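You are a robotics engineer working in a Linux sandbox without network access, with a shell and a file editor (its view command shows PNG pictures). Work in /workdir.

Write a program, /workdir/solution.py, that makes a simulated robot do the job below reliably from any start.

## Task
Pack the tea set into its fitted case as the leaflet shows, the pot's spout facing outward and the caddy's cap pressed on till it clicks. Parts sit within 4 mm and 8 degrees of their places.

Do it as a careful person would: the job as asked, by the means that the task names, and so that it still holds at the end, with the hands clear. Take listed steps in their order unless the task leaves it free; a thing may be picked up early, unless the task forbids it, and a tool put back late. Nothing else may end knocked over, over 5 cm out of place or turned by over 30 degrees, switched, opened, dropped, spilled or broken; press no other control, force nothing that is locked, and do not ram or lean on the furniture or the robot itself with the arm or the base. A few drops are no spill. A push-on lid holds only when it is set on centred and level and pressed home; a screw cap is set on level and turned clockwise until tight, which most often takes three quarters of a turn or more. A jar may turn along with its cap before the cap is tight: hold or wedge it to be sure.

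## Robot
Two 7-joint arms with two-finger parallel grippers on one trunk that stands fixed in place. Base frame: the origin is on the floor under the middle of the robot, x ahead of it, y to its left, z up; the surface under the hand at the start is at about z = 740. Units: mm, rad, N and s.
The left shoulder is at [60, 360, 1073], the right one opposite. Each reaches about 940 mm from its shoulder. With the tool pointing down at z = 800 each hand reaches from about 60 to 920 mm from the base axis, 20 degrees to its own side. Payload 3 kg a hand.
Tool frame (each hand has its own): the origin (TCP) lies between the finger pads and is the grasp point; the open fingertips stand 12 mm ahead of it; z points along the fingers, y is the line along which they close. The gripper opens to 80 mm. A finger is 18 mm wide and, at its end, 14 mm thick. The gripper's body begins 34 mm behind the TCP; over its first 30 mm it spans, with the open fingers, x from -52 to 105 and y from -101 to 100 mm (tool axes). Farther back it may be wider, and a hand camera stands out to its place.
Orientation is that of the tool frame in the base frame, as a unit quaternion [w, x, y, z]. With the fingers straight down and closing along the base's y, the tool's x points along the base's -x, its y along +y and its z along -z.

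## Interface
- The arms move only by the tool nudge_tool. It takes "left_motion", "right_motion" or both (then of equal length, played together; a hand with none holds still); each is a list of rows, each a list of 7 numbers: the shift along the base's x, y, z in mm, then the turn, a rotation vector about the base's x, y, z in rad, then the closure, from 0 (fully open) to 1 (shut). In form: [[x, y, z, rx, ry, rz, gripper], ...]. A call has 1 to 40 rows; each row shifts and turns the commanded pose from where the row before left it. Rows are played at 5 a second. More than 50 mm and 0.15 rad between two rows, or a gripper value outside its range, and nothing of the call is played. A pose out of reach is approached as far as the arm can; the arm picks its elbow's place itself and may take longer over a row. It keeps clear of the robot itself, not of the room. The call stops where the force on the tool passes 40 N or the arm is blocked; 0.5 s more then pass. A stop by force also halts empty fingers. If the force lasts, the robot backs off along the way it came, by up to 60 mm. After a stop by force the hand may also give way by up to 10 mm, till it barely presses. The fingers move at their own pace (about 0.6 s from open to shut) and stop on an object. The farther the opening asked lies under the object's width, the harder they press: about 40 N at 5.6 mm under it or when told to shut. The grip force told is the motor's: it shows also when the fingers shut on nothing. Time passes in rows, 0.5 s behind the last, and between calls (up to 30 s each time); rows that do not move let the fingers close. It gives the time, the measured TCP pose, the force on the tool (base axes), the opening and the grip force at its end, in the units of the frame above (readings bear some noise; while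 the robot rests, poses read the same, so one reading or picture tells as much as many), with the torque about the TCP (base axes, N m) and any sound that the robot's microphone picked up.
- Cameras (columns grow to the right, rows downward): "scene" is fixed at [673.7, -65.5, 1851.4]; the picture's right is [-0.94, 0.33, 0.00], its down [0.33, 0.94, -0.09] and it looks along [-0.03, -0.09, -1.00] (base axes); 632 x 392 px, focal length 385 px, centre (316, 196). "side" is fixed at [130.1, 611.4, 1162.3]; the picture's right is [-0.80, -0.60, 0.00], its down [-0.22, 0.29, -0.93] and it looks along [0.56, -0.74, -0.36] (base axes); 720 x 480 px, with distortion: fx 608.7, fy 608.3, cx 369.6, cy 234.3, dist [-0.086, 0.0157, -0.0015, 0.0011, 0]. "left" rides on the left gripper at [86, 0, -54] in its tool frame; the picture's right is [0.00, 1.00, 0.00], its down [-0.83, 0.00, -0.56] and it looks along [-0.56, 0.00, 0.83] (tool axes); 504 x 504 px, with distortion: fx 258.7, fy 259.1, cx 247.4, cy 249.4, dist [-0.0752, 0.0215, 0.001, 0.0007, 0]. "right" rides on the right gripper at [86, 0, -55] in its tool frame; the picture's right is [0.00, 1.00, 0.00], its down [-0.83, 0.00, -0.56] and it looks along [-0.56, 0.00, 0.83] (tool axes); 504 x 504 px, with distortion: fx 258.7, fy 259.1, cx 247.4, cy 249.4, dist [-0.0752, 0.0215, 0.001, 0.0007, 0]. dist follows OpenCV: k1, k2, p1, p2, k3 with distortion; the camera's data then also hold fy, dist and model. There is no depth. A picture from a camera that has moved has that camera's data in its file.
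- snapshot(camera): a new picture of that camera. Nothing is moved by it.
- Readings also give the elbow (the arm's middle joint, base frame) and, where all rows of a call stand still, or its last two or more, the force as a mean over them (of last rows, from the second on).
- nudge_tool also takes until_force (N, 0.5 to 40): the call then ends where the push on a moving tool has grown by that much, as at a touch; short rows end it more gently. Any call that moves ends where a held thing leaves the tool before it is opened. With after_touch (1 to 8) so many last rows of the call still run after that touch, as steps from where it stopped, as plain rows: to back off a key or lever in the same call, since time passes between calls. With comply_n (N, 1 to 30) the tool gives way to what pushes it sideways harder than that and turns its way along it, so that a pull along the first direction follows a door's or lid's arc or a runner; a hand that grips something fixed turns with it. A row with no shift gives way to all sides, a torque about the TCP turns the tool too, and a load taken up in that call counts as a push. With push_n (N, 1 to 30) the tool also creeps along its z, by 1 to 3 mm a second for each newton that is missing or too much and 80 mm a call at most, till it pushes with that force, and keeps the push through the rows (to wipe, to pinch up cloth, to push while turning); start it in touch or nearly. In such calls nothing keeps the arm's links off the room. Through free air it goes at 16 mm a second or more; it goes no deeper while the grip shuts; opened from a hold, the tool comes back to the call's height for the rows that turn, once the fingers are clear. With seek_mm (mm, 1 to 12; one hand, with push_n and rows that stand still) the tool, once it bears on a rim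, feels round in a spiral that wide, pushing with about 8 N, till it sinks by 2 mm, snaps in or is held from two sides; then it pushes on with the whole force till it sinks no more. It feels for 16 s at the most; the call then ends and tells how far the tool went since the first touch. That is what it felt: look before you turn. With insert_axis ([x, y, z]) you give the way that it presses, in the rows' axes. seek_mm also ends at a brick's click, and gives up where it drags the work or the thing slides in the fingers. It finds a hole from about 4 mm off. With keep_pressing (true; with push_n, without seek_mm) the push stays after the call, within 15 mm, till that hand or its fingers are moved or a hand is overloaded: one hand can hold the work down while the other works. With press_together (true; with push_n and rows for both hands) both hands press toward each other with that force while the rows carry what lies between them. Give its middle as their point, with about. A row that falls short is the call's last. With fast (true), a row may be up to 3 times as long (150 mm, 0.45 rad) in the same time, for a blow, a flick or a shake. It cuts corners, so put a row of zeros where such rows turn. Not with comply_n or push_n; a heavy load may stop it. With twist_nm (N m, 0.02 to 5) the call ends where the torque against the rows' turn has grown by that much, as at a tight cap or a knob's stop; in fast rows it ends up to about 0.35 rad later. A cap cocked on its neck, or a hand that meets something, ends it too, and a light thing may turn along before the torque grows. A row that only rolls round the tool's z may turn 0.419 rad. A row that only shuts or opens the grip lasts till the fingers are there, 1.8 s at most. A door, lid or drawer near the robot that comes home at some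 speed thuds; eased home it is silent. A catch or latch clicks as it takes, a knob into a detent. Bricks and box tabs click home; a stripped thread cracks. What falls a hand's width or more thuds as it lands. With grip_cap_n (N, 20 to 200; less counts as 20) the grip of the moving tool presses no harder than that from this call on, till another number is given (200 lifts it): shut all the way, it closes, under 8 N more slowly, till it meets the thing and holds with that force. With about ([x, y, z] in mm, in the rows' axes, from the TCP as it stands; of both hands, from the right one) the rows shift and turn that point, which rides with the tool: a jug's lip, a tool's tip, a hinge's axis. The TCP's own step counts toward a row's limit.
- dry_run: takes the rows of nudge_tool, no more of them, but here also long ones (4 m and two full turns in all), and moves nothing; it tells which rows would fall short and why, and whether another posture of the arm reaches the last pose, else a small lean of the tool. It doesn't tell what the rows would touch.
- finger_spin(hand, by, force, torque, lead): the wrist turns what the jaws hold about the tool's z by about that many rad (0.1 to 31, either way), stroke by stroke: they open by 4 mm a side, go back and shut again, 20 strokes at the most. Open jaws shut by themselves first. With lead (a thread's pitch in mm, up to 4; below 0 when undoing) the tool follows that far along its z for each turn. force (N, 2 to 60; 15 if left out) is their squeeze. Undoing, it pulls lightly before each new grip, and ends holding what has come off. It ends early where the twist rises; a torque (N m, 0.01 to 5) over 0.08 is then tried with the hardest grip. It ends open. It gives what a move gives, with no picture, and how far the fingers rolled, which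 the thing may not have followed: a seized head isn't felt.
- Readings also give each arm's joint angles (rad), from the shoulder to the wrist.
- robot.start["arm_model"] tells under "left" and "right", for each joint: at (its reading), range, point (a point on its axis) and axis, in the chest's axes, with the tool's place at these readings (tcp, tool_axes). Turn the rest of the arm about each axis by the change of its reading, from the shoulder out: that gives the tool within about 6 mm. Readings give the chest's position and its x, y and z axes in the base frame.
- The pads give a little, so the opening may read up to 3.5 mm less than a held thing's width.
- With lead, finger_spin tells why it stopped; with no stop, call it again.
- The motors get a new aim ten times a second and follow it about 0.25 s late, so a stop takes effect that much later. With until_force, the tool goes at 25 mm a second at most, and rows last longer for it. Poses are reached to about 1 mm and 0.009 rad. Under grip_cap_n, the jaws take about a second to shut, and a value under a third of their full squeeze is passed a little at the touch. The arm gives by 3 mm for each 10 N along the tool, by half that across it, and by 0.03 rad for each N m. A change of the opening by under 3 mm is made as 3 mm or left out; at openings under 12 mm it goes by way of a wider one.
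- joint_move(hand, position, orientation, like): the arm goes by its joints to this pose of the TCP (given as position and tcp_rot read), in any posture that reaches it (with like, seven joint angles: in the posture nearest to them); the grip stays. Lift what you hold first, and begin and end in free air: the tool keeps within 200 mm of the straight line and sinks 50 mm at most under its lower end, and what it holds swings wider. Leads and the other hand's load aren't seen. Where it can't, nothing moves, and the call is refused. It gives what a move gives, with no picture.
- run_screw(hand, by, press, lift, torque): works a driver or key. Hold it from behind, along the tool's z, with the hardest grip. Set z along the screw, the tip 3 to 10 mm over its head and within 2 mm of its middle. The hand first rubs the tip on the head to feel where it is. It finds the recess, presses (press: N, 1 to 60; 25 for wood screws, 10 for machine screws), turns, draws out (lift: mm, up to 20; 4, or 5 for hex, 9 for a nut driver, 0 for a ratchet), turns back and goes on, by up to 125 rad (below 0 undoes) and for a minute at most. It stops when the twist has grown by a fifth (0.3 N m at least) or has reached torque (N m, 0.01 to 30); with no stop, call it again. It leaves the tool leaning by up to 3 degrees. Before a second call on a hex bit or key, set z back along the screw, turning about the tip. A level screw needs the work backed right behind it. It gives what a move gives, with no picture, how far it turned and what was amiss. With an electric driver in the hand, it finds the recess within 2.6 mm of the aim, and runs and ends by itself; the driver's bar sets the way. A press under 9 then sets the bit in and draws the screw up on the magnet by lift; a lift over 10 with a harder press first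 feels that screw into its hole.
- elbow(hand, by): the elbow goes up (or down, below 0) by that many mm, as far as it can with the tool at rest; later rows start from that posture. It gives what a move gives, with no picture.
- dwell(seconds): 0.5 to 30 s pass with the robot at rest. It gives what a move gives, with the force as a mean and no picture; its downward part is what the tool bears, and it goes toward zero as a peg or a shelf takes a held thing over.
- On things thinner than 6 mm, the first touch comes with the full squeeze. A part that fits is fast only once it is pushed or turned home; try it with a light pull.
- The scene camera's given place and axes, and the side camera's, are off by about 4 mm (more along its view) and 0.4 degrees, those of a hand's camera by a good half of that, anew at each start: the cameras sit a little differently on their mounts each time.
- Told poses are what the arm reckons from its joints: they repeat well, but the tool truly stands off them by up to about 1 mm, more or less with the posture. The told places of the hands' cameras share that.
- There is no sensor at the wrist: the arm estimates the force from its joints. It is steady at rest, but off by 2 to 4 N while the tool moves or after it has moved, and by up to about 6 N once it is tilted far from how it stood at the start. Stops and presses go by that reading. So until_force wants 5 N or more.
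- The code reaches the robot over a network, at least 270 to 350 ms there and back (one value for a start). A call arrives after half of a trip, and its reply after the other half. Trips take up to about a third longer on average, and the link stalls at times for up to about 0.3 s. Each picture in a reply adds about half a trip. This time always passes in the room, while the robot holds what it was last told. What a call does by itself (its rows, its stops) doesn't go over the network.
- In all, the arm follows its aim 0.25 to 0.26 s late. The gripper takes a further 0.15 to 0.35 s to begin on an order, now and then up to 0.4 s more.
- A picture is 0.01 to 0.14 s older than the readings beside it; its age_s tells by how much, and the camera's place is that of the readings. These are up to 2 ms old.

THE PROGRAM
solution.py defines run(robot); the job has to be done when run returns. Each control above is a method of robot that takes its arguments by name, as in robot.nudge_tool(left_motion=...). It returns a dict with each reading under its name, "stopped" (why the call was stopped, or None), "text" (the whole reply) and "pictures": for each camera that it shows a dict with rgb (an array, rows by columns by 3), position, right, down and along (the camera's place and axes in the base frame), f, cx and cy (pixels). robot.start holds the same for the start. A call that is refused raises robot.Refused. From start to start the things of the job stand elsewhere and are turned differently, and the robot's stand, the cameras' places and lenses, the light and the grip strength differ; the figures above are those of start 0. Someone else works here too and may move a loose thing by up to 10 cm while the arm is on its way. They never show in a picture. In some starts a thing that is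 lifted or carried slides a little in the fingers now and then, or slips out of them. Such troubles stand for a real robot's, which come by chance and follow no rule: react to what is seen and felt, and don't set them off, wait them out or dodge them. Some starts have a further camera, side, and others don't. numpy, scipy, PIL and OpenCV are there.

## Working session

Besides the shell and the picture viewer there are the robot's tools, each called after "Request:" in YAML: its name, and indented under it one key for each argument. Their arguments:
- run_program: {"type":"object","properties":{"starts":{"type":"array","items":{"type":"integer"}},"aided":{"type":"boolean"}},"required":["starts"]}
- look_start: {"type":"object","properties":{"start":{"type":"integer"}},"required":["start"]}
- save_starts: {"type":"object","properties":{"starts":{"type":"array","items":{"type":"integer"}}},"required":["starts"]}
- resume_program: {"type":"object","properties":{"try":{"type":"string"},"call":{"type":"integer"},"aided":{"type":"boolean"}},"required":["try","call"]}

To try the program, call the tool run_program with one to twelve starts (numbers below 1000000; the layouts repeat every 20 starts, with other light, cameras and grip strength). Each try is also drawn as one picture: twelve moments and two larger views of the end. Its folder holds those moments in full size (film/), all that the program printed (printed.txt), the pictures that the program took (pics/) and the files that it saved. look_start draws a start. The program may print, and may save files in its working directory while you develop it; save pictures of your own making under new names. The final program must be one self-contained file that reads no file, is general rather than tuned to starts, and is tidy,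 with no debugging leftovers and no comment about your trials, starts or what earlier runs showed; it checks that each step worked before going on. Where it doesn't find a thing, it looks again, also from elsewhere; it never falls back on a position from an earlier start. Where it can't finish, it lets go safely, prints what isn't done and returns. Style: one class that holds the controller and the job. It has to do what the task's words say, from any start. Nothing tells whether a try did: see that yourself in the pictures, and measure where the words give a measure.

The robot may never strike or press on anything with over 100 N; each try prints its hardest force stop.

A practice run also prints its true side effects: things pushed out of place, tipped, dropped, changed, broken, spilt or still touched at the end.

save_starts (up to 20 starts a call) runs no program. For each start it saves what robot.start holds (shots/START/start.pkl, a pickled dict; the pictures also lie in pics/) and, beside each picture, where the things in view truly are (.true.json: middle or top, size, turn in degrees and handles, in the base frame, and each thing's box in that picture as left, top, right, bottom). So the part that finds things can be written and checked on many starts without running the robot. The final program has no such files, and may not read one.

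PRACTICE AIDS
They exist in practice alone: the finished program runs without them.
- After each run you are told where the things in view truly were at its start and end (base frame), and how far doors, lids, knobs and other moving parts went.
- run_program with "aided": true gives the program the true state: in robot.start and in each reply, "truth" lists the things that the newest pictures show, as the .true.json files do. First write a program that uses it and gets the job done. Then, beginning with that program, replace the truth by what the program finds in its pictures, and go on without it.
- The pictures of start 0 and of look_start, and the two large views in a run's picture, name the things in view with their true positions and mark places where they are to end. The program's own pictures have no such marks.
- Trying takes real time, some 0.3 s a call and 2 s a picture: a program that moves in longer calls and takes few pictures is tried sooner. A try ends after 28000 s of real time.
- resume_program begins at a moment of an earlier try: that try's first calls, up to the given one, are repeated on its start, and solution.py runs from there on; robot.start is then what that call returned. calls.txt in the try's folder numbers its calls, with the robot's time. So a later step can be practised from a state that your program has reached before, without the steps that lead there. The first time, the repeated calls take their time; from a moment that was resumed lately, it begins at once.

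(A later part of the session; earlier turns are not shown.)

```bash
cd /workdir && cat src/p1.py src/p2.py
```

```text
"""Packs the tea set into its fitted case in the order of the leaflet.

Lengths are in mm and poses are 4 x 4 matrices in the base frame. The parts and the case are found by
fitting their shapes to the edges in the hand cameras' pictures.
"""
from functools import cache
from itertools import islice, product
from types import SimpleNamespace as Record

import cv2
import numpy as np
from scipy.spatial import cKDTree
from scipy.spatial.transform import Rotation

X, Y, Z = np.eye(3)


# ---------------------------------------------------------------- poses

def pose(position=(0, 0, 0), rotation=None):
    matrix = np.eye(4)
    matrix[:3, 3] = position
    if rotation is not None:
        matrix[:3, :3] = rotation
    return matrix


def turn(axis, degrees):
    return Rotation.from_rotvec(np.radians(degrees) * np.asarray(axis, float)).as_matrix()


def carry(frame, points):
    return np.asarray(points, float) @ frame[:3, :3].T + frame[:3, 3]


def inverse(frame):
    return pose(-frame[:3, :3].T @ frame[:3, 3], frame[:3, :3].T)


def twisted(frame, twist):
    """The frame shifted by twist[:3] and turned about its own origin by twist[3:]."""
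    return pose(frame[:3, 3] + twist[:3], Rotation.from_rotvec(twist[3:]).as_matrix() @ frame[:3, :3])


def raised(frame, height):
    return pose(height * Z) @ frame


def twist_between(start, end):
    return np.r_[end[:3, 3] - start[:3, 3], Rotation.from_matrix(end[:3, :3] @ start[:3, :3].T).as_rotvec()]


def unit(vectors):
    return vectors / (np.linalg.norm(vectors, axis=-1, keepdims=True) + 1e-12)


def angle_between(a, b):
    return np.degrees(np.arccos(np.clip(unit(a) @ unit(b), -1, 1)))


# ---------------------------------------------------------------- shapes

def ring(radius, count=40):
    angles = np.arange(count) * 2 * np.pi / count
    return radius * np.c_[np.cos(angles), np.sin(angles)]


def oblong(half_x, half_y):
    return np.array([(1, 1), (-1, 1), (-1, -1), (1, -1)]) * np.array([half_x, half_y], float)


def rounded(half_x, half_y, radius):
    arc = np.radians([0, 22.5, 45, 67.5, 90])
    return np.vstack([np.array([sx * (half_x - radius), sy * (half_y - radius)])
                      + radius * np.c_[np.cos(arc + k * np.pi / 2), np.sin(arc + k * np.pi / 2)]
                      for k, (sx, sy) in enumerate([(1, 1), (-1, 1), (-1, -1), (1, -1)])])


def stack(levels):
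    """Rings and paints from (outline, height, paint of the band that follows)."""
    return (np.array([np.c_[outline, np.full(len(outline), z)] for outline, z, _ in levels]),
            [paint for _, _, paint in levels[:-1]])


def lathe(profile):
    return stack([(ring(r), z, paint) for r, z, paint in profile])


def bar(sections):
    """A bar along x from (x, cross-section in y and z, paint of the stretch that follows)."""
    ends = [(x, 0 * outline + outline.mean(0), paint) for x, outline, paint in (sections[0], sections[-1])]
    rings, paints = stack([(outline, x, paint) for x, outline, paint in ends[:1] + sections + ends[1:]])
    return np.roll(rings, 1, 2), paints


def tube(path, paint):
    """A round tube in the xz plane from (x, z, radius)."""
    path = np.array(path, float)
    centres = np.c_[path[:, 0], np.zeros(len(path)), path[:, 1]]
    across = np.cross(unit(np.gradient(centres, axis=0)), Y)
    circle = ring(1, 12)
    rings = centres[:, None] + path[:, 2, None, None] * (circle[:, :1] * Y + circle[:, 1:] * across[:, None])
    ends = np.repeat(centres[[0, -1], None], 12, 1)
    return np.concatenate([ends[:1], rings, ends[1:]]), [paint] * (len(path) + 1)


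def subdivide(starts, ends, step):
    """Points along segments, with their directions, lengths and segment numbers."""
    lengths = np.linalg.norm(ends - starts, axis=1)
    counts = np.ceil(lengths / step - 0.01).astype(int)
    owner = np.repeat(np.arange(len(starts)), counts)
    share = (np.arange(len(owner)) - (np.cumsum(counts) - counts)[owner] + 0.5) / counts[owner]
    points = starts[owner] + share[:, None] * (ends - starts)[owner]
    return points, unit(ends - starts)[owner], lengths[owner] / counts[owner], owner


def solid(*pieces):
    """Triangles, surface samples and edge samples of lofted pieces."""
    triangles, edges, skin = [], [], []
    for rings, paints in pieces:
        after = np.roll(rings, -1, 1)
        a, b, c, d = rings[:-1], after[:-1], after[1:], rings[1:]
        areas = np.cross(c - a, d - b) / 2
        normals = unit(areas)
        paints = np.repeat(np.array(paints)[:, None], rings.shape[1], 1)
        triangles += [np.stack(corners, 2).reshape(-1, 3, 3) for corners in ((a, b, c), (a, c, d))]
        for start, end, one, other, painted in (
                (rings[1:-1], after[1:-1], normals[:-1], normals[1:], paints[:-1] != paints[1:]),
                (a, d, np.roll(normals, 1, 1), normals, np.zeros(paints.shape, bool))):
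            points, tangents, lengths, owner = subdivide(start.reshape(-1, 3), end.reshape(-1, 3), 4.0)
            one, other = one.reshape(-1, 3)[owner], other.reshape(-1, 3)[owner]
            crease = np.sum(one * other, 1) < np.cos(np.radians(50))
            edges.append((points, tangents, lengths, one, other, np.maximum(painted.ravel()[owner], 0.4 * crease)))
        near, _, _, face = subdivide(a.reshape(-1, 3), d.reshape(-1, 3), 4.0)
        far = near + (b - a + c - d).reshape(-1, 3)[face] / 2
        points, _, _, row = subdivide(near, far, 4.0)
        skin.append((points, normals.reshape(-1, 3)[face][row], paints.ravel()[face][row]))
    triangles = np.concatenate(triangles)
    facing = np.cross(triangles[:, 1] - triangles[:, 0], triangles[:, 2] - triangles[:, 0])
    keep = np.linalg.norm(facing, axis=1) > 1e-6
    shape = Record(triangles=triangles[keep], facing=facing[keep])
    shape.points, shape.tangents, shape.lengths, shape.one, shape.other, shape.marked = map(np.concatenate, zip(*edges))
    shape.skin, shape.normals, shape.paints = map(np.concatenate, zip(*skin))
    shape.tree = cKDTree(shape.skin)
    shape.corners = np.unique(shape.triangles.reshape(-1, 3).round(2), axis=0)
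    shape.middle = (shape.corners.min(0) + shape.corners.max(0)) / 2
    shape.radius = np.linalg.norm(shape.corners - shape.middle, axis=1).max()
    return shape


def hidden(shape, eye, points):
    """Which points the shape hides from the eye (all in the shape's frame)."""
    corners = shape.triangles - eye
    depth = np.einsum('ij,ij->i', corners[:, 0], shape.facing)
    corners, facing, depth = corners[depth < 0], shape.facing[depth < 0], depth[depth < 0]
    rays = points - eye
    inside = (rays * (1 - 1.0 / np.linalg.norm(rays, axis=1, keepdims=True))) @ facing.T < depth
    for k in range(3):
        inside &= rays @ np.cross(corners[:, k], corners[:, (k + 1) % 3]).T <= 0
    return inside.any(1)


def outline(shape, eye):
    """Numbers and weights of the edge samples that show from the eye (in the shape's frame)."""
    rays = eye - shape.points
    one, other = np.einsum('ij,ij->i', rays, shape.one) > 0, np.einsum('ij,ij->i', rays, shape.other) > 0
    weights = np.where(one != other, 1.0, shape.marked * one)
    shown = np.flatnonzero(weights)
    shown = shown[~hidden(shape, eye, shape.points[shown] + 0.3 * unit(shape.one[shown] + shape.other[shown]))]
    spans = np.linalg.norm(np.cross(shape.tangents[shown], unit(rays[shown])), axis=1) * shape.lengths[shown]
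    return shown, weights[shown] * spans


# ---------------------------------------------------------------- the tea set

TABLE_HEIGHT = 740.0
TRAY_THICKNESS = 9.0
CASE_HEIGHT = 38.0
CASE_TOP = TABLE_HEIGHT + TRAY_THICKNESS + CASE_HEIGHT


def jug_shape():
    lip = 4.3 * np.clip(1 - np.abs((np.arange(40) * 9 + 180) % 360 - 180) / 30, 0, 1)[:, None] ** 1.5 * ring(1)
    return solid(stack([(ring(0), 0, 'green'), (ring(17.9), 0, 'green'), (ring(23.2), 43.5, 'green'),
                        (ring(25) + lip, 58, 'green'), (ring(22.7) + lip, 58, 'green'), (ring(21.2), 43.5, 'green'),
                        (ring(16.5), 4.5, 'shade'), (ring(0), 4.5, 'shade')]))


def tongs_shape():
    arm = [(-60, 1.35, 1.35), (-46.5, 2.15, 2.15), (-12, 5.1, 1.5), (45, 6.3, 1.6), (60, 4.5, 1.5)]
    shape = solid(*[bar([(x, oblong(half, 7.5) + (side * y, 7.5), 'cane') for x, y, half in arm]) for side in (-1, 1)])
    sides = np.where(shape.normals[:, 1] * shape.skin[:, 1] < 0, 'cleft', 'brass')
    shape.paints = np.where(np.abs(shape.normals[:, 1]) > 0.5, sides, 'cane')
    return shape


def brush_shape():
    sections = [(-55, 5.5, 6, 'bamboo'), (-52, 7, 7.5, 'bamboo'), (16, 7, 7.5, 'bamboo'), (18, 6.4, 6.4, 'brass'),
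                (25.3, 6.4, 6.4, 'bristle'), (54.5, 6.2, 6.2, 'bristle')]
    return solid(bar([(x, rounded(wide, high, 2.6) + (0, 7.5), paint) for x, wide, high, paint in sections]))


SHAPES = {
    'pot': solid(
        lathe([(0, 0, 'clay'), (26, 0, 'clay'), (29.3, 4, 'clay'), (29.4, 45, 'clay'), (27.6, 51.6, 'clay'),
               (17.4, 52, 'clay'), (17.3, 49, 'shade'), (26, 44, 'shade'), (0, 4, 'shade')]),
        tube([(28, 23.5, 5.3), (35, 25.5, 5.1), (40.5, 31.5, 4.6), (43, 40.5, 4.2), (49, 49.7, 3.6)], 'clay'),
        tube([(x, z, 2.9) for x, z in [(-28, 44), (-40, 46), (-46.3, 43), (-49.7, 35.5), (-48.5, 24.8), (-40, 16.3),
                                       (-28, 14.8)]], 'clay')),
    'jug': jug_shape(),
    'caddy': solid(lathe([(0, 0, 'blue'), (22, 0, 'blue'), (22, 48, 'brass'), (21.2, 50.5, 'brass'),
                          (19, 60, 'brass'), (18.2, 60, 'shade'), (19.5, 43, 'shade'), (0, 43, 'shade')])),
    'cap': solid(lathe([(0, 13, 'blue'), (20, 13, 'blue'), (21, 0, 'blue'), (22.3, 0, 'blue'), (22.3, 13.6, 'blue'),
                        (21.3, 15.2, 'blue'), (0, 15.2, 'blue')])),
    'sieve': solid(lathe([(0, 0, 'steel'), (15, 0, 'steel'), (21.5, 13, 'bamboo'), (27, 13, 'bamboo'),
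                          (27, 22, 'bamboo'), (22.4, 22, 'bamboo'), (19.6, 12, 'steel'), (14.2, 1.2, 'steel'),
                          (0, 1.2, 'steel')])),
    'infuser': solid(lathe([(0, 0, 'steel'), (15.3, 0, 'steel'), (16.3, 29.5, 'steel'), (20.5, 29.5, 'steel'),
                            (20.5, 38.3, 'steel'), (16.8, 38.3, 'steel'), (14.2, 2, 'steel'), (0, 2, 'steel')])),
    'lid': solid(lathe([(0, 0, 'clay'), (14.5, 0, 'clay'), (14.5, 7, 'clay'), (21, 7, 'clay'), (21, 9, 'clay'),
                        (5.6, 12.6, 'clay'), (6.4, 22.4, 'clay'), (3.8, 23.7, 'clay'), (0, 24.2, 'clay')])),
    'cup': solid(lathe([(0, 0, 'green'), (14.5, 0, 'green'), (25, 36, 'glaze'), (23.8, 36, 'glaze'),
                        (14.7, 2.5, 'glaze'), (0, 2.5, 'glaze')])),
    'saucer': solid(
        stack([(rounded(0, 0, 0), 0, 'bamboo'), (rounded(25, 25, 6.5), 0, 'bamboo'),
               (rounded(25, 25, 6.5), 8, 'bamboo'), (rounded(0, 0, 0), 8, 'bamboo')]),
        lathe([(19.1, 7.9, 'bamboo'), (19.1, 8.1, 'bamboo'), (17.5, 8.1, 'bamboo'), (17.5, 7.9, 'bamboo')])),
    'tongs': tongs_shape(),
    'brush': brush_shape(),
}

ROUND = 360


def traits(hold, reach, rests, symmetry=ROUND, azimuths=range(0, 360, 15), lookalikes=((0, 180),)):
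    """What the finder and the hands need to know of a kind of part.

    hold: the height at which the pads take it; reach: how far the fingertips pass that point;
    rests: the tilts at which it lies still; symmetry: how many turns about its z leave it as it was;
    azimuths: the sides from which it can be taken; lookalikes: (yaw, roll) of poses that look much the same.
    """
    return Record(hold=hold, reach=reach, rests=rests, symmetry=symmetry, azimuths=azimuths, lookalikes=lookalikes)


ACROSS_SPOUT = [side + off for side in (0, 180) for off in (0, -15, 15, -30, 30)]
KINDS = {
    'cup': traits(36, 6.5, (0, 74, 180)),
    'jug': traits(57, 9, (0, 83, 180), 1, ACROSS_SPOUT, [(yaw, 0) for yaw in range(20, 360, 20)] + [(0, 180)]),
    'lid': traits(20, 5, (0, 137)),
    'pot': traits(41, 6, (0, 90, -90, 180), 1, ACROSS_SPOUT, [(180, 0), (0, 180), (180, 180)]),
    'cap': traits(8, 5, (0, 180)),
    'caddy': traits(43, 7, (0, 90, 180)),
    'saucer': traits(5, 2, (0,), 4, (0, 90, 180, 270), ()),
    'sieve': traits(18, 3.5, (0, 180)),
    'brush': traits(12, 3, (0,), 1, (0, 180), [(180, 0)]),
    'infuser': traits(34.5, 3.5, (0, 82, 180)),
    'tongs': traits(12, 3, (0,), 1, (0, 180), [(180, 0)]),
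}

# The case's frame lies in the middle of the foam's top, the pot's pocket at +x and +y.
CASE_OUTLINE = oblong(102, 150)
FOAM_OUTLINE = oblong(97.1, 145.1)
POCKETS = [ring(30.5) + (52, 75), oblong(6.5, 56) + (52, 76), ring(22.5) + (52, -28), ring(22.9) + (52, -100),
           ring(23.5) + (-19.2, 102), ring(23.5) + (-19.2, 36),
           oblong(26, 26) + (-19.2, -68), oblong(11.9, 48) + (-19.2, -68),
           oblong(9, 61) + (-76.2, 68), oblong(18, 15) + (-76.2, 68),
           oblong(8, 56) + (-76.2, -70), oblong(18, 15) + (-76.2, -70)]
TRAY_OUTLINE = oblong(128.5, 418)
LEAFLET_OUTLINE = oblong(155, 210)
LEAFLET_SLOPE = 60


def step(kind, place, seat, depth, yaw=0, onto=None):
    """A part's place in the case's frame: x and y, the height of its foot and how deep it is let in.

    A part that goes onto another is placed from that one's foot; onto is that one's number in STEPS.
    """
    return Record(kind=kind, frame=pose((*place, seat), turn(Z, yaw)), depth=depth, onto=onto)


STEPS = [step('caddy', (52, -100), -28, 28), step('jug', (52, -28), -28, 28, -90), step('pot', (52, 75), -28, 28, 90),
         step('sieve', (0, 0), 45, 13, onto=1), step('infuser', (0, 0), 22.3, 29.5, onto=2),
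         step('lid', (0, 0), 31, 7, onto=4), step('cap', (0, 0), 48, 12, onto=0),
         step('cup', (-19.2, 102), -28, 28), step('cup', (-19.2, 36), -28, 28),
         step('cup', (0, 0), 9.7, 26.3, onto=7), step('cup', (0, 0), 9.7, 26.3, onto=8),
         *[step('saucer', (-19.2, -68), -depth, depth) for depth in (28, 20, 12, 4)],
         step('tongs', (-76.2, 68), -12, 12, -90), step('brush', (-76.2, -70), -12, 12, -90)]


def depth_in(polygon, points):
    """How far the points lie inside a convex, anticlockwise polygon (below 0: outside)."""
    inward = unit(np.roll(polygon, -1, 0) - polygon)[:, ::-1] * [-1, 1]
    return (points[:, :2] @ inward.T - np.sum(polygon * inward, 1)).min(1)


def depth_in_pockets(points):
    return np.max([depth_in(pocket, points) for pocket in POCKETS], 0)


def plate(border, holes, paint, step):
    """A flat, level shape with holes."""
    corners = [np.c_[polygon, np.zeros(len(polygon))] for polygon in [border] + holes]
    points, tangents, lengths, _ = subdivide(np.vstack(corners), np.vstack([np.roll(c, -1, 0) for c in corners]), 4.0)
    skin = np.array(list(product(*[np.arange(-half + 1, half, step) for half in border[0]], [0.0])))
    for hole in holes:
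        keep = depth_in(hole, points) < 0.5
        points, tangents, lengths, skin = points[keep], tangents[keep], lengths[keep], skin[depth_in(hole, skin) < 0]
    up = np.tile(Z, (len(points), 1))
    return Record(triangles=np.zeros((0, 3, 3)), facing=np.zeros((0, 3)), points=points, tangents=tangents,
                  lengths=lengths, one=up, other=up, marked=np.ones(len(points)), skin=skin,
                  normals=np.tile(Z, (len(skin), 1)), paints=np.full(len(skin), paint), corners=corners[0],
                  middle=np.zeros(3), radius=np.linalg.norm(border[0]))


CASE = plate(FOAM_OUTLINE, POCKETS, 'foam', 4.0)
TRAY = plate(TRAY_OUTLINE, [], 'tray', 7.0)
LEAFLET = plate(LEAFLET_OUTLINE, [], 'paper', 10.0)
```

```bash
cd /workdir && cat src/p5.py
```

```text
# ---------------------------------------------------------------- planning

SIDES = {'left': 1, 'right': -1}
SHOULDER = np.array([60.0, 360.0])
DOWN = np.diag([-1.0, 1.0, -1.0])
CAMERA_LEAN = 34.2
SHORTEST_REACH, LONGEST_REACH = 315.0, 800.0
WIDEST_TWIST = 140.0
PITCHES = (0, -20, 20, -30, 30, -38, 38, -46, 46, -54, 54)
RELEASE = 4.5


def from_shoulder(hand, point):
    return point[:2] - SHOULDER * [1, SIDES[hand]]


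def heading_of(hand, tool):
    """The tool's turn about the vertical, and how far that is from the middle of the wrist's range."""
    ahead, aside = from_shoulder(hand, tool[:3, 3])
    middle = np.degrees(np.arctan2(aside, ahead)) - 45 * SIDES[hand]
    _, _, z, w = Rotation.from_matrix(tool[:3, :3] @ DOWN).as_quat()
    twist = (np.degrees(2 * np.arctan2(z, w)) - middle + 180) % 360 - 180
    return middle + twist, twist


def path(hand, start, end, stride, swing=0.12):
    """Tool poses along a straight line, turning the way round that the wrist allows."""
    def state(tool):
        heading = heading_of(hand, tool)[0]
        lean = Rotation.from_matrix(turn(Z, -heading) @ tool[:3, :3] @ DOWN).as_rotvec()
        return np.r_[tool[:3, 3], np.radians(heading), lean]

    first, change = state(start), state(end) - state(start)
    count = max(np.linalg.norm(change[:3]) / stride, (abs(change[3]) + np.linalg.norm(change[4:])) / swing, 1)
    states = first + np.linspace(0, 1, int(np.ceil(count - 1e-6)) + 1)[1:, None] * change
    return [pose(each[:3], turn(Z, np.degrees(each[3])) @ Rotation.from_rotvec(each[4:]).as_matrix() @ DOWN)
            for each in states]


def looking(camera, tilt, heading, mount):
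    """The tool pose that puts its camera at a place, with its view tilted from straight down."""
    rotation = turn(Z, heading) @ turn(Y, CAMERA_LEAN - tilt) @ DOWN
    return pose(camera - rotation @ mount[:3, 3], rotation)


def strain(hand, tool):
    """How awkward a pose is for the arm; infinite where it is out of reach."""
    distance = np.linalg.norm(from_shoulder(hand, carry(tool, -230 * Z)))
    twist, lean = abs(heading_of(hand, tool)[1]), angle_between(tool[:3, 2], -Z)
    across = -SIDES[hand] * tool[1, 3]
    if not SHORTEST_REACH < distance < LONGEST_REACH or twist > WIDEST_TWIST or lean > 66 or across > 300:
        return np.inf
    excess = np.maximum([(distance - 640) / 110, (345 - distance) / 30, twist / 130, (across - 150) / 100], 0)
    return excess @ excess + lean / 25


def walls(border, heights):
    corners = np.c_[border, np.zeros(len(border))]
    points = subdivide(corners, np.roll(corners, -1, 0), 4.0)[0]
    return np.vstack([points + height * Z for height in heights])


def obstacles(bench, parts):
    """Points on everything that stands on the table."""
    case = np.vstack([CASE.skin, CASE.points, walls(CASE_OUTLINE, range(0, -int(CASE_HEIGHT), -6))])
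    clouds = [carry(bench.case, case), carry(bench.leaflet, LEAFLET.skin)]
    return np.vstack(clouds + [carry(part.frame, SHAPES[part.kind].skin[::2]) for part in parts])


def clearance(tool, boxes, cloud):
    """The least distance, up to 20, between the points and boxes that ride with the tool."""
    local, least = carry(inverse(tool), cloud), 20.0
    local = local[np.all((local > boxes[:, 0].min(0) - least) & (local < boxes[:, 1].max(0) + least), 1)]
    for low, high in boxes:
        outside = np.maximum(low - local, local - high)
        outside = outside[(outside[:, 0] < least) & (outside[:, 1] < least) & (outside[:, 2] < least)]
        distances = np.linalg.norm(np.maximum(outside, 0), axis=1) + np.minimum(outside.max(1, initial=-99), 0)
        least = distances.min(initial=least)
    return least


def headroom(tool, boxes, bench):
    """The least height of the boxes over the table and the tray."""
    corners = carry(tool, box_corners(boxes))
    return np.min(corners[:, 2] - floor(bench, corners))


def crowding(tool, boxes, cloud, bench, least):
    """How tight a pose is for the hand; infinite where it has less room than the least."""
    height = headroom(tool, boxes, bench) - angle_between(tool[:3, 2], -Z) / 25
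    room = clearance(tool, boxes, cloud) if height > 1 else -1
    return 6 / (room + 1) + 2 / height if room > least else np.inf


def route(hand, start, end, boxes, cloud, bench, stride):
    """Poses that lead up from the start and across to over the end, as low as the way is clear."""
    for height in np.arange(min(max(start[2, 3], end[2, 3]), bench.case[2, 3] + 130), 1200, 12):
        first, last = (raised(tool, max(height - tool[2, 3], 0)) for tool in (start, end))
        if all(headroom(tool, boxes, bench) > 12 and clearance(tool, boxes, cloud) > 12
               for tool in [first] + path(hand, first, last, 25, 0.2)):
            return path(hand, start, first, stride / 2) + [first] + path(hand, first, last, stride)
    raise RuntimeError('no clear way for the hand')


def between_pads(kind, tool, margin=0):
    """The points of a part that lie between the pads, in the frame of a tool that is given in the part's."""
    local = carry(inverse(tool), np.vstack([SHAPES[kind].skin, SHAPES[kind].corners]))
    return local[(np.abs(local[:, 0]) < 9 + margin) & (np.abs(local[:, 2] - 1.5) < 10.5 + margin)]


def fits_round(kind, tool, width):
    return clearance(tool, hand_boxes(width + 6, width + 6), SHAPES[kind].skin) > 2


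@cache
def packing_grips(kind):
    """Ways to hold a part for packing it: the tool's pose in the part's frame and the width between the pads."""
    grips = []
    for azimuth, pitch, deeper in product(KINDS[kind].azimuths, (0, -20, 20), (0, 4)):
        rotation = turn(Z, azimuth) @ turn(Y, pitch) @ DOWN
        tool = pose(KINDS[kind].hold * Z + (KINDS[kind].reach + deeper - FINGERTIP) * rotation[:, 2], rotation)
        width = 2 * np.abs(between_pads(kind, tool)[:, 1]).max()
        askew = abs((azimuth + 90) % 180 - 90) if KINDS[kind].symmetry == 1 else 0
        if fits_round(kind, tool, width):
            grips.append(Record(tool=tool, width=width, cost=(4 - deeper) / 8 + askew / 60))
    return grips


def relay_grips(part):
    """Ways to hold a part as it lies, with the pads on level, opposite and fairly square spots."""
    kind, frame = part.kind, part.frame
    axis = frame[:3, 2] if tilt_of(frame) % 177 > 3 and KINDS[kind].symmetry != 1 else frame[:3, 0]
    first, aside = np.degrees(np.arctan2(axis[1], axis[0])), 0.4 * SHAPES[kind].radius
    centre = carry(frame, SHAPES[kind].middle * Z)
    for heading, pitch, x, z in product(range(0, 360, 15), PITCHES, (0, -aside, aside), range(0, -25, -6)):
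        rotation = turn(Z, first + heading) @ turn(Y, pitch) @ DOWN
        tool = inverse(frame) @ pose(centre + rotation @ (x, 0, z), rotation)
        inner, points, outer = (between_pads(kind, tool, margin) for margin in (-3, 0, 3))
        if len(inner) > 10:
            low, high = points[:, 1].min(), points[:, 1].max()
            one, other = points[points[:, 1] < low + 1, ::2], points[points[:, 1] > high - 1, ::2]
            width, tool = high - low, tool @ pose((low + high) / 2 * Y)
            skew = cKDTree(one).query(other)[0].min() / max(width, 12)
            slope = (np.ptp(outer[:, 1]) - np.ptp(inner[:, 1])) / 12
            if 5 < width < 71 and skew < 0.25 and slope < 0.5 and fits_round(kind, tool, width):
                yield Record(tool=tool, width=width, cost=np.hypot(x, z) / 12 + 10 * skew + 4 * slope)


def uprighted(kind, grip):
    """The pose over the origin in which a grip lets the part be stood on a level surface as upright as can be."""
    held = inverse(grip.tool)[:3, :3]
    ideal = np.degrees(np.arctan2(held[0, 2], -held[2, 2]))
    corners = carry(grip.tool, box_corners(hand_boxes(grip.width, grip.width + 12)))
    poses = [(pitch, standing(kind, turn(Y, pitch) @ DOWN @ held)) for pitch in [np.clip(ideal, -62, 62), *PITCHES]]
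    drops = [(max(1.2 + abs(pitch) / 25 - carry(frame, corners)[:, 2].min(), 0), frame) for pitch, frame in poses]
    drop, frame = min(drops, key=lambda each: tilt_of(each[1]) + 2 * each[0])
    return raised(frame, drop)


def squared(grip, planned):
    """A part's pose in the hand after the pads have centred it and turned it square to themselves."""
    across = grip[:3, :3] @ planned[:3, 1]
    rotation = turn(unit(np.cross(across, Y)), angle_between(across, Y)) @ grip[:3, :3]
    return pose(carry(grip, planned[:3, 3]) * [1, 0, 1] - rotation @ planned[:3, 3], rotation)


def pick_options(part, grips, hands, cloud, bench):
    """The grips for which there is room round the part, with the hand, the opening and the cost of each."""
    for grip in grips:
        tool = part.frame @ grip.tool
        able = [hand for hand in hands if strain(hand, tool) < np.inf]
        if able and abs(tool[2, 1]) < 0.3:
            for play, fear in ((16, 0), (9, 1.5)):
                opening = min(grip.width + play, FULL_GAP)
                boxes = hand_boxes(grip.width, opening)
                cost = crowding(tool, boxes, cloud, bench, 2)
                if cost < np.inf and clearance(raised(tool, 22), boxes, cloud) > 2:
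                    cost += grip.cost + fear + 6 * abs(tool[2, 1])
                    yield from (Record(part=part, hand=hand, grip=grip, pick=tool, opening=opening,
                                       cost=cost + strain(hand, tool)) for hand in able)
                    break


def letting_go(tool, width, cloud, bench, highest=5):
    """The least height over a pose at which the fingers have room to open, and its cost."""
    for drop in range(highest + 1):
        cost = crowding(raised(tool, drop), hand_boxes(width - 1, width + RELEASE), cloud, bench, 0.3)
        if cost < np.inf:
            return drop, min(cost, 3) + drop / 2
    return 0, np.inf


def plans(picks, goals, cloud, bench, direct):
    """Picks paired with the goals that their grips allow, the best first; goals(grip) gives (frame, cost)."""
    costs, paired = {}, []
    for pick in picks:
        for goal, extra in goals(pick.grip):
            tool = goal @ pick.grip.tool
            key = (pick.hand, *np.round(tool[:3].ravel(), 2))
            if key not in costs:
                costs[key] = strain(pick.hand, tool)
                if costs[key] < np.inf:
                    costs[key] += letting_go(tool, pick.grip.width, cloud, bench)[1]
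            if costs[key] < np.inf:
                swing = abs(heading_of(pick.hand, tool)[0] - heading_of(pick.hand, pick.pick)[0]) / 300
                cost = pick.cost + costs[key] + extra + swing
                paired.append(Record(**{**vars(pick), 'cost': cost}, goal=goal, place=tool, direct=direct))
    return sorted(paired, key=lambda plan: plan.cost)


def spins(kind, goal, count=24):
    """The goal in each of up to count turns about its own z that leave the part as it was."""
    count = min(KINDS[kind].symmetry, count)
    return [goal @ pose(rotation=turn(Z, 360 * k / count)) for k in range(count)]


def free_spots(part, goal, cloud, bench):
    """A few level, open places to set a part down on its way to a goal, each with its cost."""
    spots = spots_round(bench, bench.tray[:2, 3] - (55, 0), (162, 486))
    radius = np.linalg.norm(SHAPES[part.kind].corners[:, :2], axis=1).max()
    room = cKDTree(cloud[:, :2]).query(spots[:, :2])[0] - radius
    reach = np.linalg.norm([from_shoulder(hand, goal[:3, 3]) for hand in SIDES], axis=1)
    taker = list(SIDES)[np.argmin(reach)]
    chosen = []
    for spot, free in zip(spots, room):
        level = abs(depth_in(TRAY_OUTLINE, carry(inverse(bench.tray), [spot]))[0]) > radius + 5
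        if free > 18 and level and depth_in_case(bench, [spot])[0] < 0:
            far = max(np.linalg.norm(from_shoulder(taker, spot)) - 660, 0)
            chosen.append((spot, 40 / min(free, 60) + (far / 50) ** 2 + np.linalg.norm(spot - middle_of(part)) / 250))
    return sorted(chosen, key=lambda each: each[1])[:6]


def direct_plans(part, goal, hands, cloud, bench):
    """Ways to take a part straight to its goal."""
    goals = [(each, 0) for each in spins(part.kind, goal)]
    picks = pick_options(part, packing_grips(part.kind), hands, cloud, bench)
    return plans(picks, lambda grip: goals, cloud, bench, True)


def set_down_plans(picks, part, goal, cloud, bench):
    """Ways to stand a part on a free spot on its way to its goal, as upright as can be."""
    spots = free_spots(part, goal, cloud, bench)
    for pick in picks:
        pick.grip.stance = uprighted(part.kind, pick.grip)
        lowest = carry(pick.grip.stance, SHAPES[part.kind].corners)[:, 2].min()
        pick.cost += tilt_of(pick.grip.stance) / 6 + lowest / 3

    def goals(grip):
        return [(pose(spot, turn(Z, yaw)) @ grip.stance, cost) for spot, cost in spots for yaw in range(0, 360, 45)]

    return plans(sorted(picks, key=lambda pick: pick.cost)[:24], goals, cloud, bench, False)


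def relay_plans(part, goal, hands, cloud, bench):
    """Ways to take a part that can't go straight to its goal and stand it somewhere better."""
    picks = pick_options(part, [*packing_grips(part.kind), *relay_grips(part)], hands, cloud, bench)
    return set_down_plans(list(picks), part, goal, cloud, bench)
```

```bash
cd /workdir && cat src/p3.py; cat dev/sum.sh; cat dev/rl.py
```

```text
# ---------------------------------------------------------------- the hand

FINGERTIP = 12.0
FULL_GAP = 80.0


def hand_boxes(narrow, wide):
    """Boxes (low and high corner, tool frame) round the hand with its fingers anywhere between two gaps."""
    boxes = [[(-21, -103, -70), (21, 103, -34)], [(-24, -105, -112), (24, 105, -70)],
             [(-53, -15, -84), (-21, 15, -43)], [(70, -15, -84), (108, 15, -45)], [(21, -7, -100), (70, 7, -66)],
             [(-50, -100, -155), (70, 100, -112)], [(-55, -55, -270), (55, 55, -155)]]
    for half, inner, outer, back, front in [(9, 0, 14, -3, FINGERTIP), (9.5, 0, 18, -9, -3),
                                            (10.5, 8, 22, -15, -9), (10.5, 10, 26, -34, -15)]:
        boxes += [[(-half, narrow / 2 + inner, back), (half, wide / 2 + outer, front)],
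                  [(-half, -wide / 2 - outer, back), (half, -narrow / 2 - inner, front)]]
    return np.array(boxes, float)


def box_corners(boxes):
    return np.asarray(boxes)[..., list(product((0, 1), repeat=3)), range(3)].reshape(-1, 3)


# ---------------------------------------------------------------- pictures

def make_view(picture, tool, camera, gap, foam):
    """A hand camera's picture with its edge strengths and the pixels that the hand leaves free."""
    rgb = picture['rgb'].astype(np.float32)
    smooth = cv2.GaussianBlur(rgb, (0, 0), 0.7)
    light = cv2.GaussianBlur(rgb.mean(2), (0, 0), 4) + 25
    channels = smooth @ np.array([[0.33, 0.9, 0.4], [0.33, -0.9, 0.4], [0.33, 0, -0.8]], np.float32)
    gx, gy = (cv2.Scharr(channels, -1, *order) / (32 * light[..., None]) for order in ((1, 0), (0, 1)))
    view = Record(rgb=smooth, tensor=np.dstack([(gx * gx).sum(2), (gx * gy).sum(2), (gy * gy).sum(2)]),
                  tool=tool, camera=camera, foam=np.float32(foam),
                  focal=np.array([picture['f'], picture.get('fy', picture['f'])]),
                  centre=np.array([picture['cx'], picture['cy']]), dist=np.array(picture.get('dist', np.zeros(5))))
    view.free = np.zeros(rgb.shape[:2], np.uint8)
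    view.free[4:-4, 4:-4] = 1
    boxes = hand_boxes(gap, gap)
    for box in [boxes[0], *boxes[7:]]:
        corners = box_corners(box)
        points = np.vstack([corners, subdivide(corners[[0, 1, 4, 5]], corners[[2, 3, 6, 7]], 20.0)[0]])
        cv2.fillConvexPoly(view.free, cv2.convexHull(project(view, carry(tool, points)).astype(np.int32)), 0)
    view.free = cv2.erode(view.free, np.ones((7, 7), np.uint8))
    return view


def camera_pose(picture):
    axes = np.array([picture[key] for key in ('right', 'down', 'along')], float).T
    return pose(picture['position'], Rotation.from_matrix(axes).as_matrix())


def project(view, points):
    local = (points - view.camera[:3, 3]) @ view.camera[:3, :3]
    depth = np.maximum(local[..., 2], 1e-3)
    x, y = np.clip(local[..., 0] / depth, -3, 3), np.clip(local[..., 1] / depth, -3, 3)
    k1, k2, p1, p2, _ = view.dist
    r2 = x * x + y * y
    scale = 1 + r2 * (k1 + k2 * r2)
    return np.stack([x * scale + 2 * p1 * x * y + p2 * (r2 + 2 * x * x),
                     y * scale + p1 * (r2 + 2 * y * y) + 2 * p2 * x * y], -1) * view.focal + view.centre


def sample(image, pixels):
    pixels = pixels.astype(np.float32)
    return cv2.remap(image, pixels[..., 0], pixels[..., 1], cv2.INTER_LINEAR)


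def contrast(tensor, normals):
    """Strength of the picture's edges across the given normals, less that along them."""
    nx, ny = normals[..., 0], normals[..., 1]
    across = tensor[..., 0] * nx * nx + 2 * tensor[..., 1] * nx * ny + tensor[..., 2] * ny * ny
    return np.sqrt(np.maximum(across - 3 * (tensor[..., 0] + tensor[..., 2] - across), 0))


def sureness(strengths):
    return strengths ** 2 / (strengths ** 2 + 0.018 ** 2)


def match_edges(view, points, tangents, reach):
    """For model edge points: the offset of the picture's edge (px), its strength and px per mm."""
    pixels = project(view, points)
    along = unit(project(view, points + 0.5 * tangents) - pixels)
    normals = along[:, ::-1] * [-1, 1]
    steps = np.arange(-np.ceil(2 * reach) - 1, np.ceil(2 * reach) + 1.1, 1.0)
    lines = pixels[:, None] + steps[:, None] * normals[:, None]
    tensor = sum(sample(view.tensor, lines + side * along[:, None]) for side in (-1.2, 0, 1.2)) / 3
    profile = contrast(tensor, normals[:, None])
    before, middle, after = profile[:, :-2], profile[:, 1:-1], profile[:, 2:]
    peak = (middle > before) & (middle >= after)
    offsets = steps[1:-1] + np.where(peak, 0.5 * (after - before) / np.maximum(2 * middle - before - after, 1e-9), 0)
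    best = np.argmax(peak * np.sqrt(middle) * np.exp(-0.5 * (offsets / reach) ** 2), 1)
    rows = np.arange(len(points))
    slopes = 10 * np.sum((project(view, points + 0.1 * np.eye(3)[:, None]) - pixels) * normals, 2).T
    return offsets[rows, best], (peak * middle)[rows, best], slopes


def look_up(image, pixels):
    pixels = np.rint(pixels).astype(int)
    return image[np.clip(pixels[..., 1], 0, image.shape[0] - 1), np.clip(pixels[..., 0], 0, image.shape[1] - 1)]


def in_sight(view, points, blockers):
    """Which points show in the view past the hand and the blockers, a list of (shape, frame)."""
    eye = view.camera[:3, 3]
    shown = look_up(view.free, project(view, points)) > 0
    rays = unit(points - eye)
    for shape, frame in blockers:
        local_eye, local = carry(inverse(frame), eye), carry(inverse(frame), points)
        if shape is CASE:
            below = np.flatnonzero(shown & (local[:, 2] < -0.5))
            crossing = local_eye + (local[below] - local_eye) * (local_eye[2] / (local_eye[2] - local[below, 2:]))
            inside = depth_in(CASE_OUTLINE, local[below]) > 0
            shown[below] = np.where(inside, depth_in_pockets(crossing) > 1, depth_in(CASE_OUTLINE, crossing) < -1)
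        else:
            near = np.linalg.norm(np.cross(carry(frame, shape.middle) - eye, rays), axis=1) < shape.radius
            near = np.flatnonzero(shown & near)
            if len(near):
                shown[near] = ~hidden(shape, local_eye, local[near])
    return shown


def edges_in_sight(view, shape, frame, blockers):
    """Numbers and weights of the shape's edge samples that show in the view."""
    if np.linalg.norm(project(view, carry(frame, shape.middle)) - view.centre) > 330 + 2 * shape.radius:
        return np.zeros(0, int), np.zeros(0)
    numbers, weights = outline(shape, carry(inverse(frame), view.camera[:3, 3]))
    shown = in_sight(view, carry(frame, shape.points[numbers]), blockers)
    return numbers[shown], weights[shown]


def edge_equations(view, shape, frame, numbers, weights, reach):
    """Rows (px per twist of the frame), offsets (px) and weights of the edge samples' matches."""
    points = carry(frame, shape.points[numbers])
    offsets, strengths, slopes = match_edges(view, points, shape.tangents[numbers] @ frame[:3, :3].T, reach)
    trust = sureness(strengths) / (1 + (2 * offsets / max(reach, 1.5)) ** 2)
    return np.c_[slopes, np.cross(points - frame[:3, 3], slopes)], offsets, weights * trust / 4


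def fit(shape, frame, views, spread, reaches, blockers=(), expected=None, axes=np.eye(3)):
    """The shape's pose that matches the views' edges.

    spread is how far (mm, degrees) it may lie from the expected pose along and about the given axes.
    """
    expected = frame if expected is None else expected
    scaled = np.kron(np.eye(2), axes.T) / np.r_[spread[:3], np.radians(spread[3:])][:, None]
    prior = scaled.T @ scaled
    for step, reach in enumerate(reaches):
        if step % 2 == 0:
            sights = [(view, *edges_in_sight(view, shape, frame, blockers)) for view in views]
        matrix, vector = prior.copy(), prior @ twist_between(frame, expected)
        for view, numbers, weights in sights:
            if len(numbers):
                rows, offsets, trust = edge_equations(view, shape, frame, numbers, weights, reach)
                matrix += rows.T @ (rows * trust[:, None])
                vector += rows.T @ (offsets * trust)
        frame = twisted(frame, np.linalg.solve(matrix, vector))
    return frame


def align_case(case, view):
    """The pose near the given one at which the case matches the view best."""
    best = Record(edges=-1)
    for shift in product((0, 9, -9), (0, 5, -5), (0, 5, -5)):
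        frame = fit(CASE, pose(shift[::-1]) @ case, [view], (8, 8, 8, 0.5, 0.5, 1), (5, 4, 3, 2, 1.5, 1))
        edges = support(CASE, frame, [view]).edges
        if edges > best.edges:
            best = Record(edges=edges, frame=frame)
        if edges > 0.85:
            break
    return best.frame


def calibrate(views, case, doubt):
    """The case's pose and the error of the camera's mount that make the views agree.

    doubt is how far the case may lie from the given pose. Each view has a small error of its own besides.
    """
    told = [view.camera for view in views]
    prior = 1 / np.r_[doubt, 1e-4, 1e-4, 1, 2.5, 2.5, 4, [0.005] * 3, ([0.4] * 3 + [0.0007] * 3) * len(views)] ** 2
    errors = [inverse(view.camera) @ case @ inverse(align_case(case, view)) @ view.camera for view in views]
    first, state = case, np.concatenate([np.zeros(12)] + [twist_between(pose(), error) for error in errors])
    for reach in (2, 2, 2, 1.5, 1, 1, 1):
        matrix, vector = np.diag(prior), -prior * state
        for k, view in enumerate(views):
            own = slice(12 + 6 * k, 18 + 6 * k)
            view.camera = told[k] @ twisted(pose(), state[6:12] + state[own])
            numbers, weights = edges_in_sight(view, CASE, case, ())
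            if len(numbers):
                moves, offsets, trust = edge_equations(view, CASE, case, numbers, weights, reach)
                turns = moves[:, 3:] + np.cross(case[:3, 3] - view.camera[:3, 3], moves[:, :3])
                rows = np.zeros((len(moves), len(prior)))
                rows[:, :6] = moves
                rows[:, 6:12] = rows[:, own] = -np.c_[moves[:, :3] @ told[k][:3, :3], turns @ told[k][:3, :3]]
                matrix += rows.T @ (rows * trust[:, None])
                vector += rows.T @ (offsets * trust)
        state += np.linalg.solve(matrix, vector)
        case = twisted(first, state[:6])
    return case, twisted(pose(), state[6:12])


#!/bin/bash
# summary of troubles in runs with prefix $1
for d in /workdir/runs/$1_start*; do
  echo "== $(basename $d) $(grep -c PACKED $d/log.txt) packed, $(grep -c RELAY $d/log.txt) relay plans, $(grep PACKED $d/log.txt | tail -1 | grep -o 'cpu.*')"
  grep -E "PRINT|Traceback|Error|missing \['" $d/log.txt | grep -v "is packed" | cut -c1-${2:-130} | sed 's/PRINT Setback: //'
done
import sys, pickle; sys.path.insert(0, '/workdir/dev')
import numpy as np, cv2
src = ''.join(open(f'/workdir/src/p{i}.py').read() for i in range(1, 6))
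exec(src)
np.set_printoptions(precision=1, suppress=True, linewidth=200)
def shots(run): return pickle.load(open(f'/workdir/runs/{run}/shots.pkl', 'rb'))
def V(s):
    pic = {**s['pic'], 'rgb': cv2.imdecode(s['pic']['rgb'], 1)}
    v = make_view(pic, s['tool'], s['camera'], s['gap'], s['foam']); v.raw = pic['rgb']; return v
def B(s): return Record(**s['bench'])
def P(s): return [Record(kind=k, frame=f) for k, f in s['parts']]
def pf(f): return '%s t%.1f y%.0f' % (f[:3, 3], tilt_of(f), np.degrees(np.arctan2(f[1, 0], f[0, 0])))
def draw(s, extra=(), known=True, zoom=1, crop=None, gain=1.0):
    v = V(s); img = cv2.resize(np.clip(v.raw[..., ::-1] * gain, 0, 255).astype(np.uint8), None, fx=zoom, fy=zoom, interpolation=cv2.INTER_CUBIC)
    items = [(SHAPES[k], f, (0, 255, 0)) for k, f in s['parts']] if known else []
    if known and s['load']: items.append((SHAPES[s['load'][0]], s['tool'] @ s['load'][1], (255, 255, 0)))
    items += [(SHAPES[k] if isinstance(k, str) else k, f, (255, 0, 255)) for k, f in extra]
    for sh, f, c in items:
        n, w = edges_in_sight(v, sh, f, ())
        for p in project(v, carry(f, sh.points[n])): cv2.circle(img, tuple(np.rint((p + .5) * zoom - .5).astype(int).tolist()), 0 if zoom < 2 else 1, c, -1)
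    if crop is not None:
        c = np.rint(project(v, np.array(crop[0], float)) * zoom).astype(int); h = int(crop[1] * zoom)
        img = cv2.copyMakeBorder(img, h, h, h, h, 0); c = np.clip(c, 0, 504 * zoom).astype(int); img = img[c[1]:c[1] + 2 * h, c[0]:c[0] + 2 * h]
    return img
def mosaic(imgs, cols=3, name='a', labels=None):
    imgs = [i.copy() for i in imgs]
    for i, l in zip(imgs, labels or []): cv2.putText(i, str(l), (4, 16), 0, 0.55, (0, 255, 255), 2)
    while len(imgs) % cols: imgs.append(imgs[0] * 0)
    cv2.imwrite(f'/workdir/view/{name}.jpg', np.vstack([np.hstack(imgs[i:i + cols]) for i in range(0, len(imgs), cols)]), [1, 88])
def track(S, name):
    last = None
    for i, s in enumerate(S):
        T = [(t['centre'], t['tilt']) for t in s['truth'] or [] if t['name'].endswith(name)]
        if T and T != last: print('  #%d t%.0f call %d' % (i, s['t'], s['call']), T); last = T
```

```bash
cd /workdir && tail -32 solution.py; cat runs/015_start9/printed.txt | head -50; cat dev/hops.py
```

```text
            self.attempt(self.advance)
            attempts = 0 if len(self.packed) > most else attempts + 1
            most = max(most, len(self.packed))
        self.attempt(self.free_the_hands)
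        self.attempt(self.put_down_here)
        for hand in SIDES:
            self.attempt(self.park, hand)
        left = [step.kind for number, step in enumerate(STEPS) if number not in self.packed]
        if left:
            print(f'Not packed: {", ".join(left)}.')
        else:
            print('The tea set is packed' + (', but the last look at it failed.' if self.inspection_due else '.'))


def run(robot):
    TeaSetPacker(robot).run()

def run(robot):
    def show(tag, r):
        s = robot.snapshot(camera='right')
        T = {t['name'].split()[-1]: (t['centre'], t['tilt'], t['yaw']) for t in s['truth']}
        print(tag, 'snap' if 'snap' in r['text'] else '', r['right_position'][2], r['right_wrist_force'][2], T.get('sieve'), T.get('jug'))
    def rows(*dz): return [[0, 0, d, 0, 0, 0, 1] for d in dz]
    r = robot.nudge_tool(right_motion=rows(2, 0)); show('start', r)
    for d in (9, 9, 9, 10, 10):
        r = robot.nudge_tool(right_motion=rows(-(d + 2) / 2, -(d + 2) / 2, 0, d + 2, 0)); show(d, r)
    r = robot.nudge_tool(right_motion=rows(-3, -3, -3, 0)); show('hold 7', r)
    r = robot.dwell(seconds=10); show('held', r)
    for k in range(9):
        r = robot.nudge_tool(right_motion=rows(-1, 0)); show('step', r)
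        if 'snap' in r['text']: break
    r = robot.nudge_tool(right_motion=rows(5, 5, 0)); show('off', r)
start  824.0 0.6 ([725.0, -176.0, 815.0], 0, -100.0) ([725.0, -177.0, 788.0], 0, -91.0)
9  823.6 0.4 ([725.0, -176.0, 815.0], 0, -100.0) ([725.0, -177.0, 788.0], 0, -91.0)
9  823.6 -0.5 ([725.0, -176.0, 815.0], 0, -100.0) ([725.0, -177.0, 788.0], 0, -91.0)
9  823.5 -0.4 ([725.0, -176.0, 815.0], 0, -100.0) ([725.0, -177.0, 788.0], 0, -91.0)
10  823.5 -0.5 ([725.0, -176.0, 815.0], 0, -100.0) ([725.0, -177.0, 788.0], 0, -91.0)
10  823.8 -0.2 ([725.0, -176.0, 815.0], 0, -100.0) ([725.0, -177.0, 788.0], 0, -91.0)
hold 7  820.9 10.9 ([725.0, -176.0, 815.0], 0, -100.0) ([725.0, -177.0, 788.0], 0, -91.0)
held  820.8 10.8 ([725.0, -176.0, 815.0], 0, -100.0) ([725.0, -177.0, 788.0], 0, -91.0)
step  820.8 13.0 ([725.0, -176.0, 815.0], 0, -100.0) ([725.0, -177.0, 788.0], 0, -91.0)
step  820.7 14.8 ([725.0, -176.0, 815.0], 0, -100.0) ([725.0, -177.0, 788.0], 0, -91.0)
step  820.7 16.4 ([725.0, -176.0, 815.0], 0, -100.0) ([725.0, -177.0, 788.0], 0, -91.0)
step  820.6 18.8 ([725.0, -176.0, 815.0], 0, -100.0) ([725.0, -177.0, 788.0], 0, -91.0)
step  820.5 20.2 ([725.0, -176.0, 815.0], 0, -100.0) ([725.0, -177.0, 788.0], 0, -91.0)
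step snap 819.5 21.1 ([725.0, -176.0, 815.0], 0, -100.0) ([725.0, -177.0, 788.0], 0, -91.0)
off  819.6 3.0 ([725.0, -176.0, 815.0], 0, -100.0) ([725.0, -177.0, 788.0], 0, -91.0)
exec(open('/workdir/dev/rl.py').read())
import glob
for d in sorted(sum((glob.glob(f'/workdir/runs/{p}_start*') for p in sys.argv[1:]), [])):
    S = shots(d.split('/')[-1]); last = {}; out = []
    for i, s in enumerate(S):
        for t in s['truth'] or []:
            k = t['name'].split()[-1]; n = dict(caddy=0, jug=1, pot=2, sieve=3, infuser=4, lid=5).get(k)
            if n is not None and s['packed'] > n:
                if k in last:
                    dy = (t['yaw'] - last[k]['yaw'] + 180) % 360 - 180; dp = np.linalg.norm(np.subtract(t['centre'], last[k]['centre']))
                    if abs(dy) > 2 or dp > 2.5: out.append('%s@%d(%+d,%d)' % (k, s['packed'], dy, dp))
                last[k] = t
    print(d.split('/')[-1], S[-1]['packed'], ' '.join(out))
```

```bash
cd /workdir && grep -h -E "snap|click|pressed" runs/01[03]_*/log.txt | cut -c1-200; cat dev/ed.py; grep -h "heard" runs/01[03]_*/log.txt | grep -o "heard[^']*" | sed 's/[0-9.]\+/N/g' | sort | uniq -c
```

```text
 453.8    stop 242 right None [728.6, -247.4, 819.7] [-5.8, -1.7, 15.4] gap 44.0 ['heard: snap']
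 499.9    stop 269 right None [629.2, -48.5, 822.0] [-6.1, -1.7, 22.3] gap 43.9 ['heard: snap']
 502.9    stop 254 right None [629.0, -97.3, 823.4] [-8.4, -6.0, 17.8] gap 44.3 ['heard: snap']
 499.0    stop 260 right None [626.6, -145.9, 819.6] [-6.1, -3.3, 19.6] gap 44.2 ['heard: snap']
 530.8    stop 274 right None [627.7, -148.3, 823.8] [-5.4, -1.6, 17.9] gap 43.8 ['heard: snap']
 527.4    stop 283 right None [676.8, -99.4, 823.8] [-1.4, 1.1, 13.5] gap 44.2 ['heard: snap']
 506.2    stop 264 right None [727.0, -248.0, 819.7] [-4.9, 0.0, 18.2] gap 44.3 ['heard: snap']
 493.3    stop 262 right None [626.3, -150.7, 823.1] [-1.8, 0.0, -1.7] gap 44.5 ['heard: snap']
 495.2   pressed True [-1.8, 0.0, -1.7]
 885.6    stop 497 right None [624.0, -101.1, 822.4] [0.0, 0.7, -0.3] gap 44.5 ['heard: snap']
 887.5   pressed True [0.0, 0.7, -0.3]
 694.2    stop 342 right None [625.1, -199.6, 824.7] [0.3, 0.3, -0.4] gap 43.8 ['heard: snap']
 696.0   pressed True [0.3, 0.3, -0.4]
 505.1    stop 270 right None [725.9, -249.5, 824.2] [1.0, 1.3, 0.3] gap 44.5 ['heard: snap']
 507.4   pressed True [1.0, 1.3, 0.3]
def sub(f, a, b, n=1):
    f = '/workdir/src/' + f + '.py'
    s = open(f).read(); assert s.count(a) >= 1, (f, a); open(f, 'w').write(s.replace(a, b) if n == 0 else s.replace(a, b, n))
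     11 heard: snap
```

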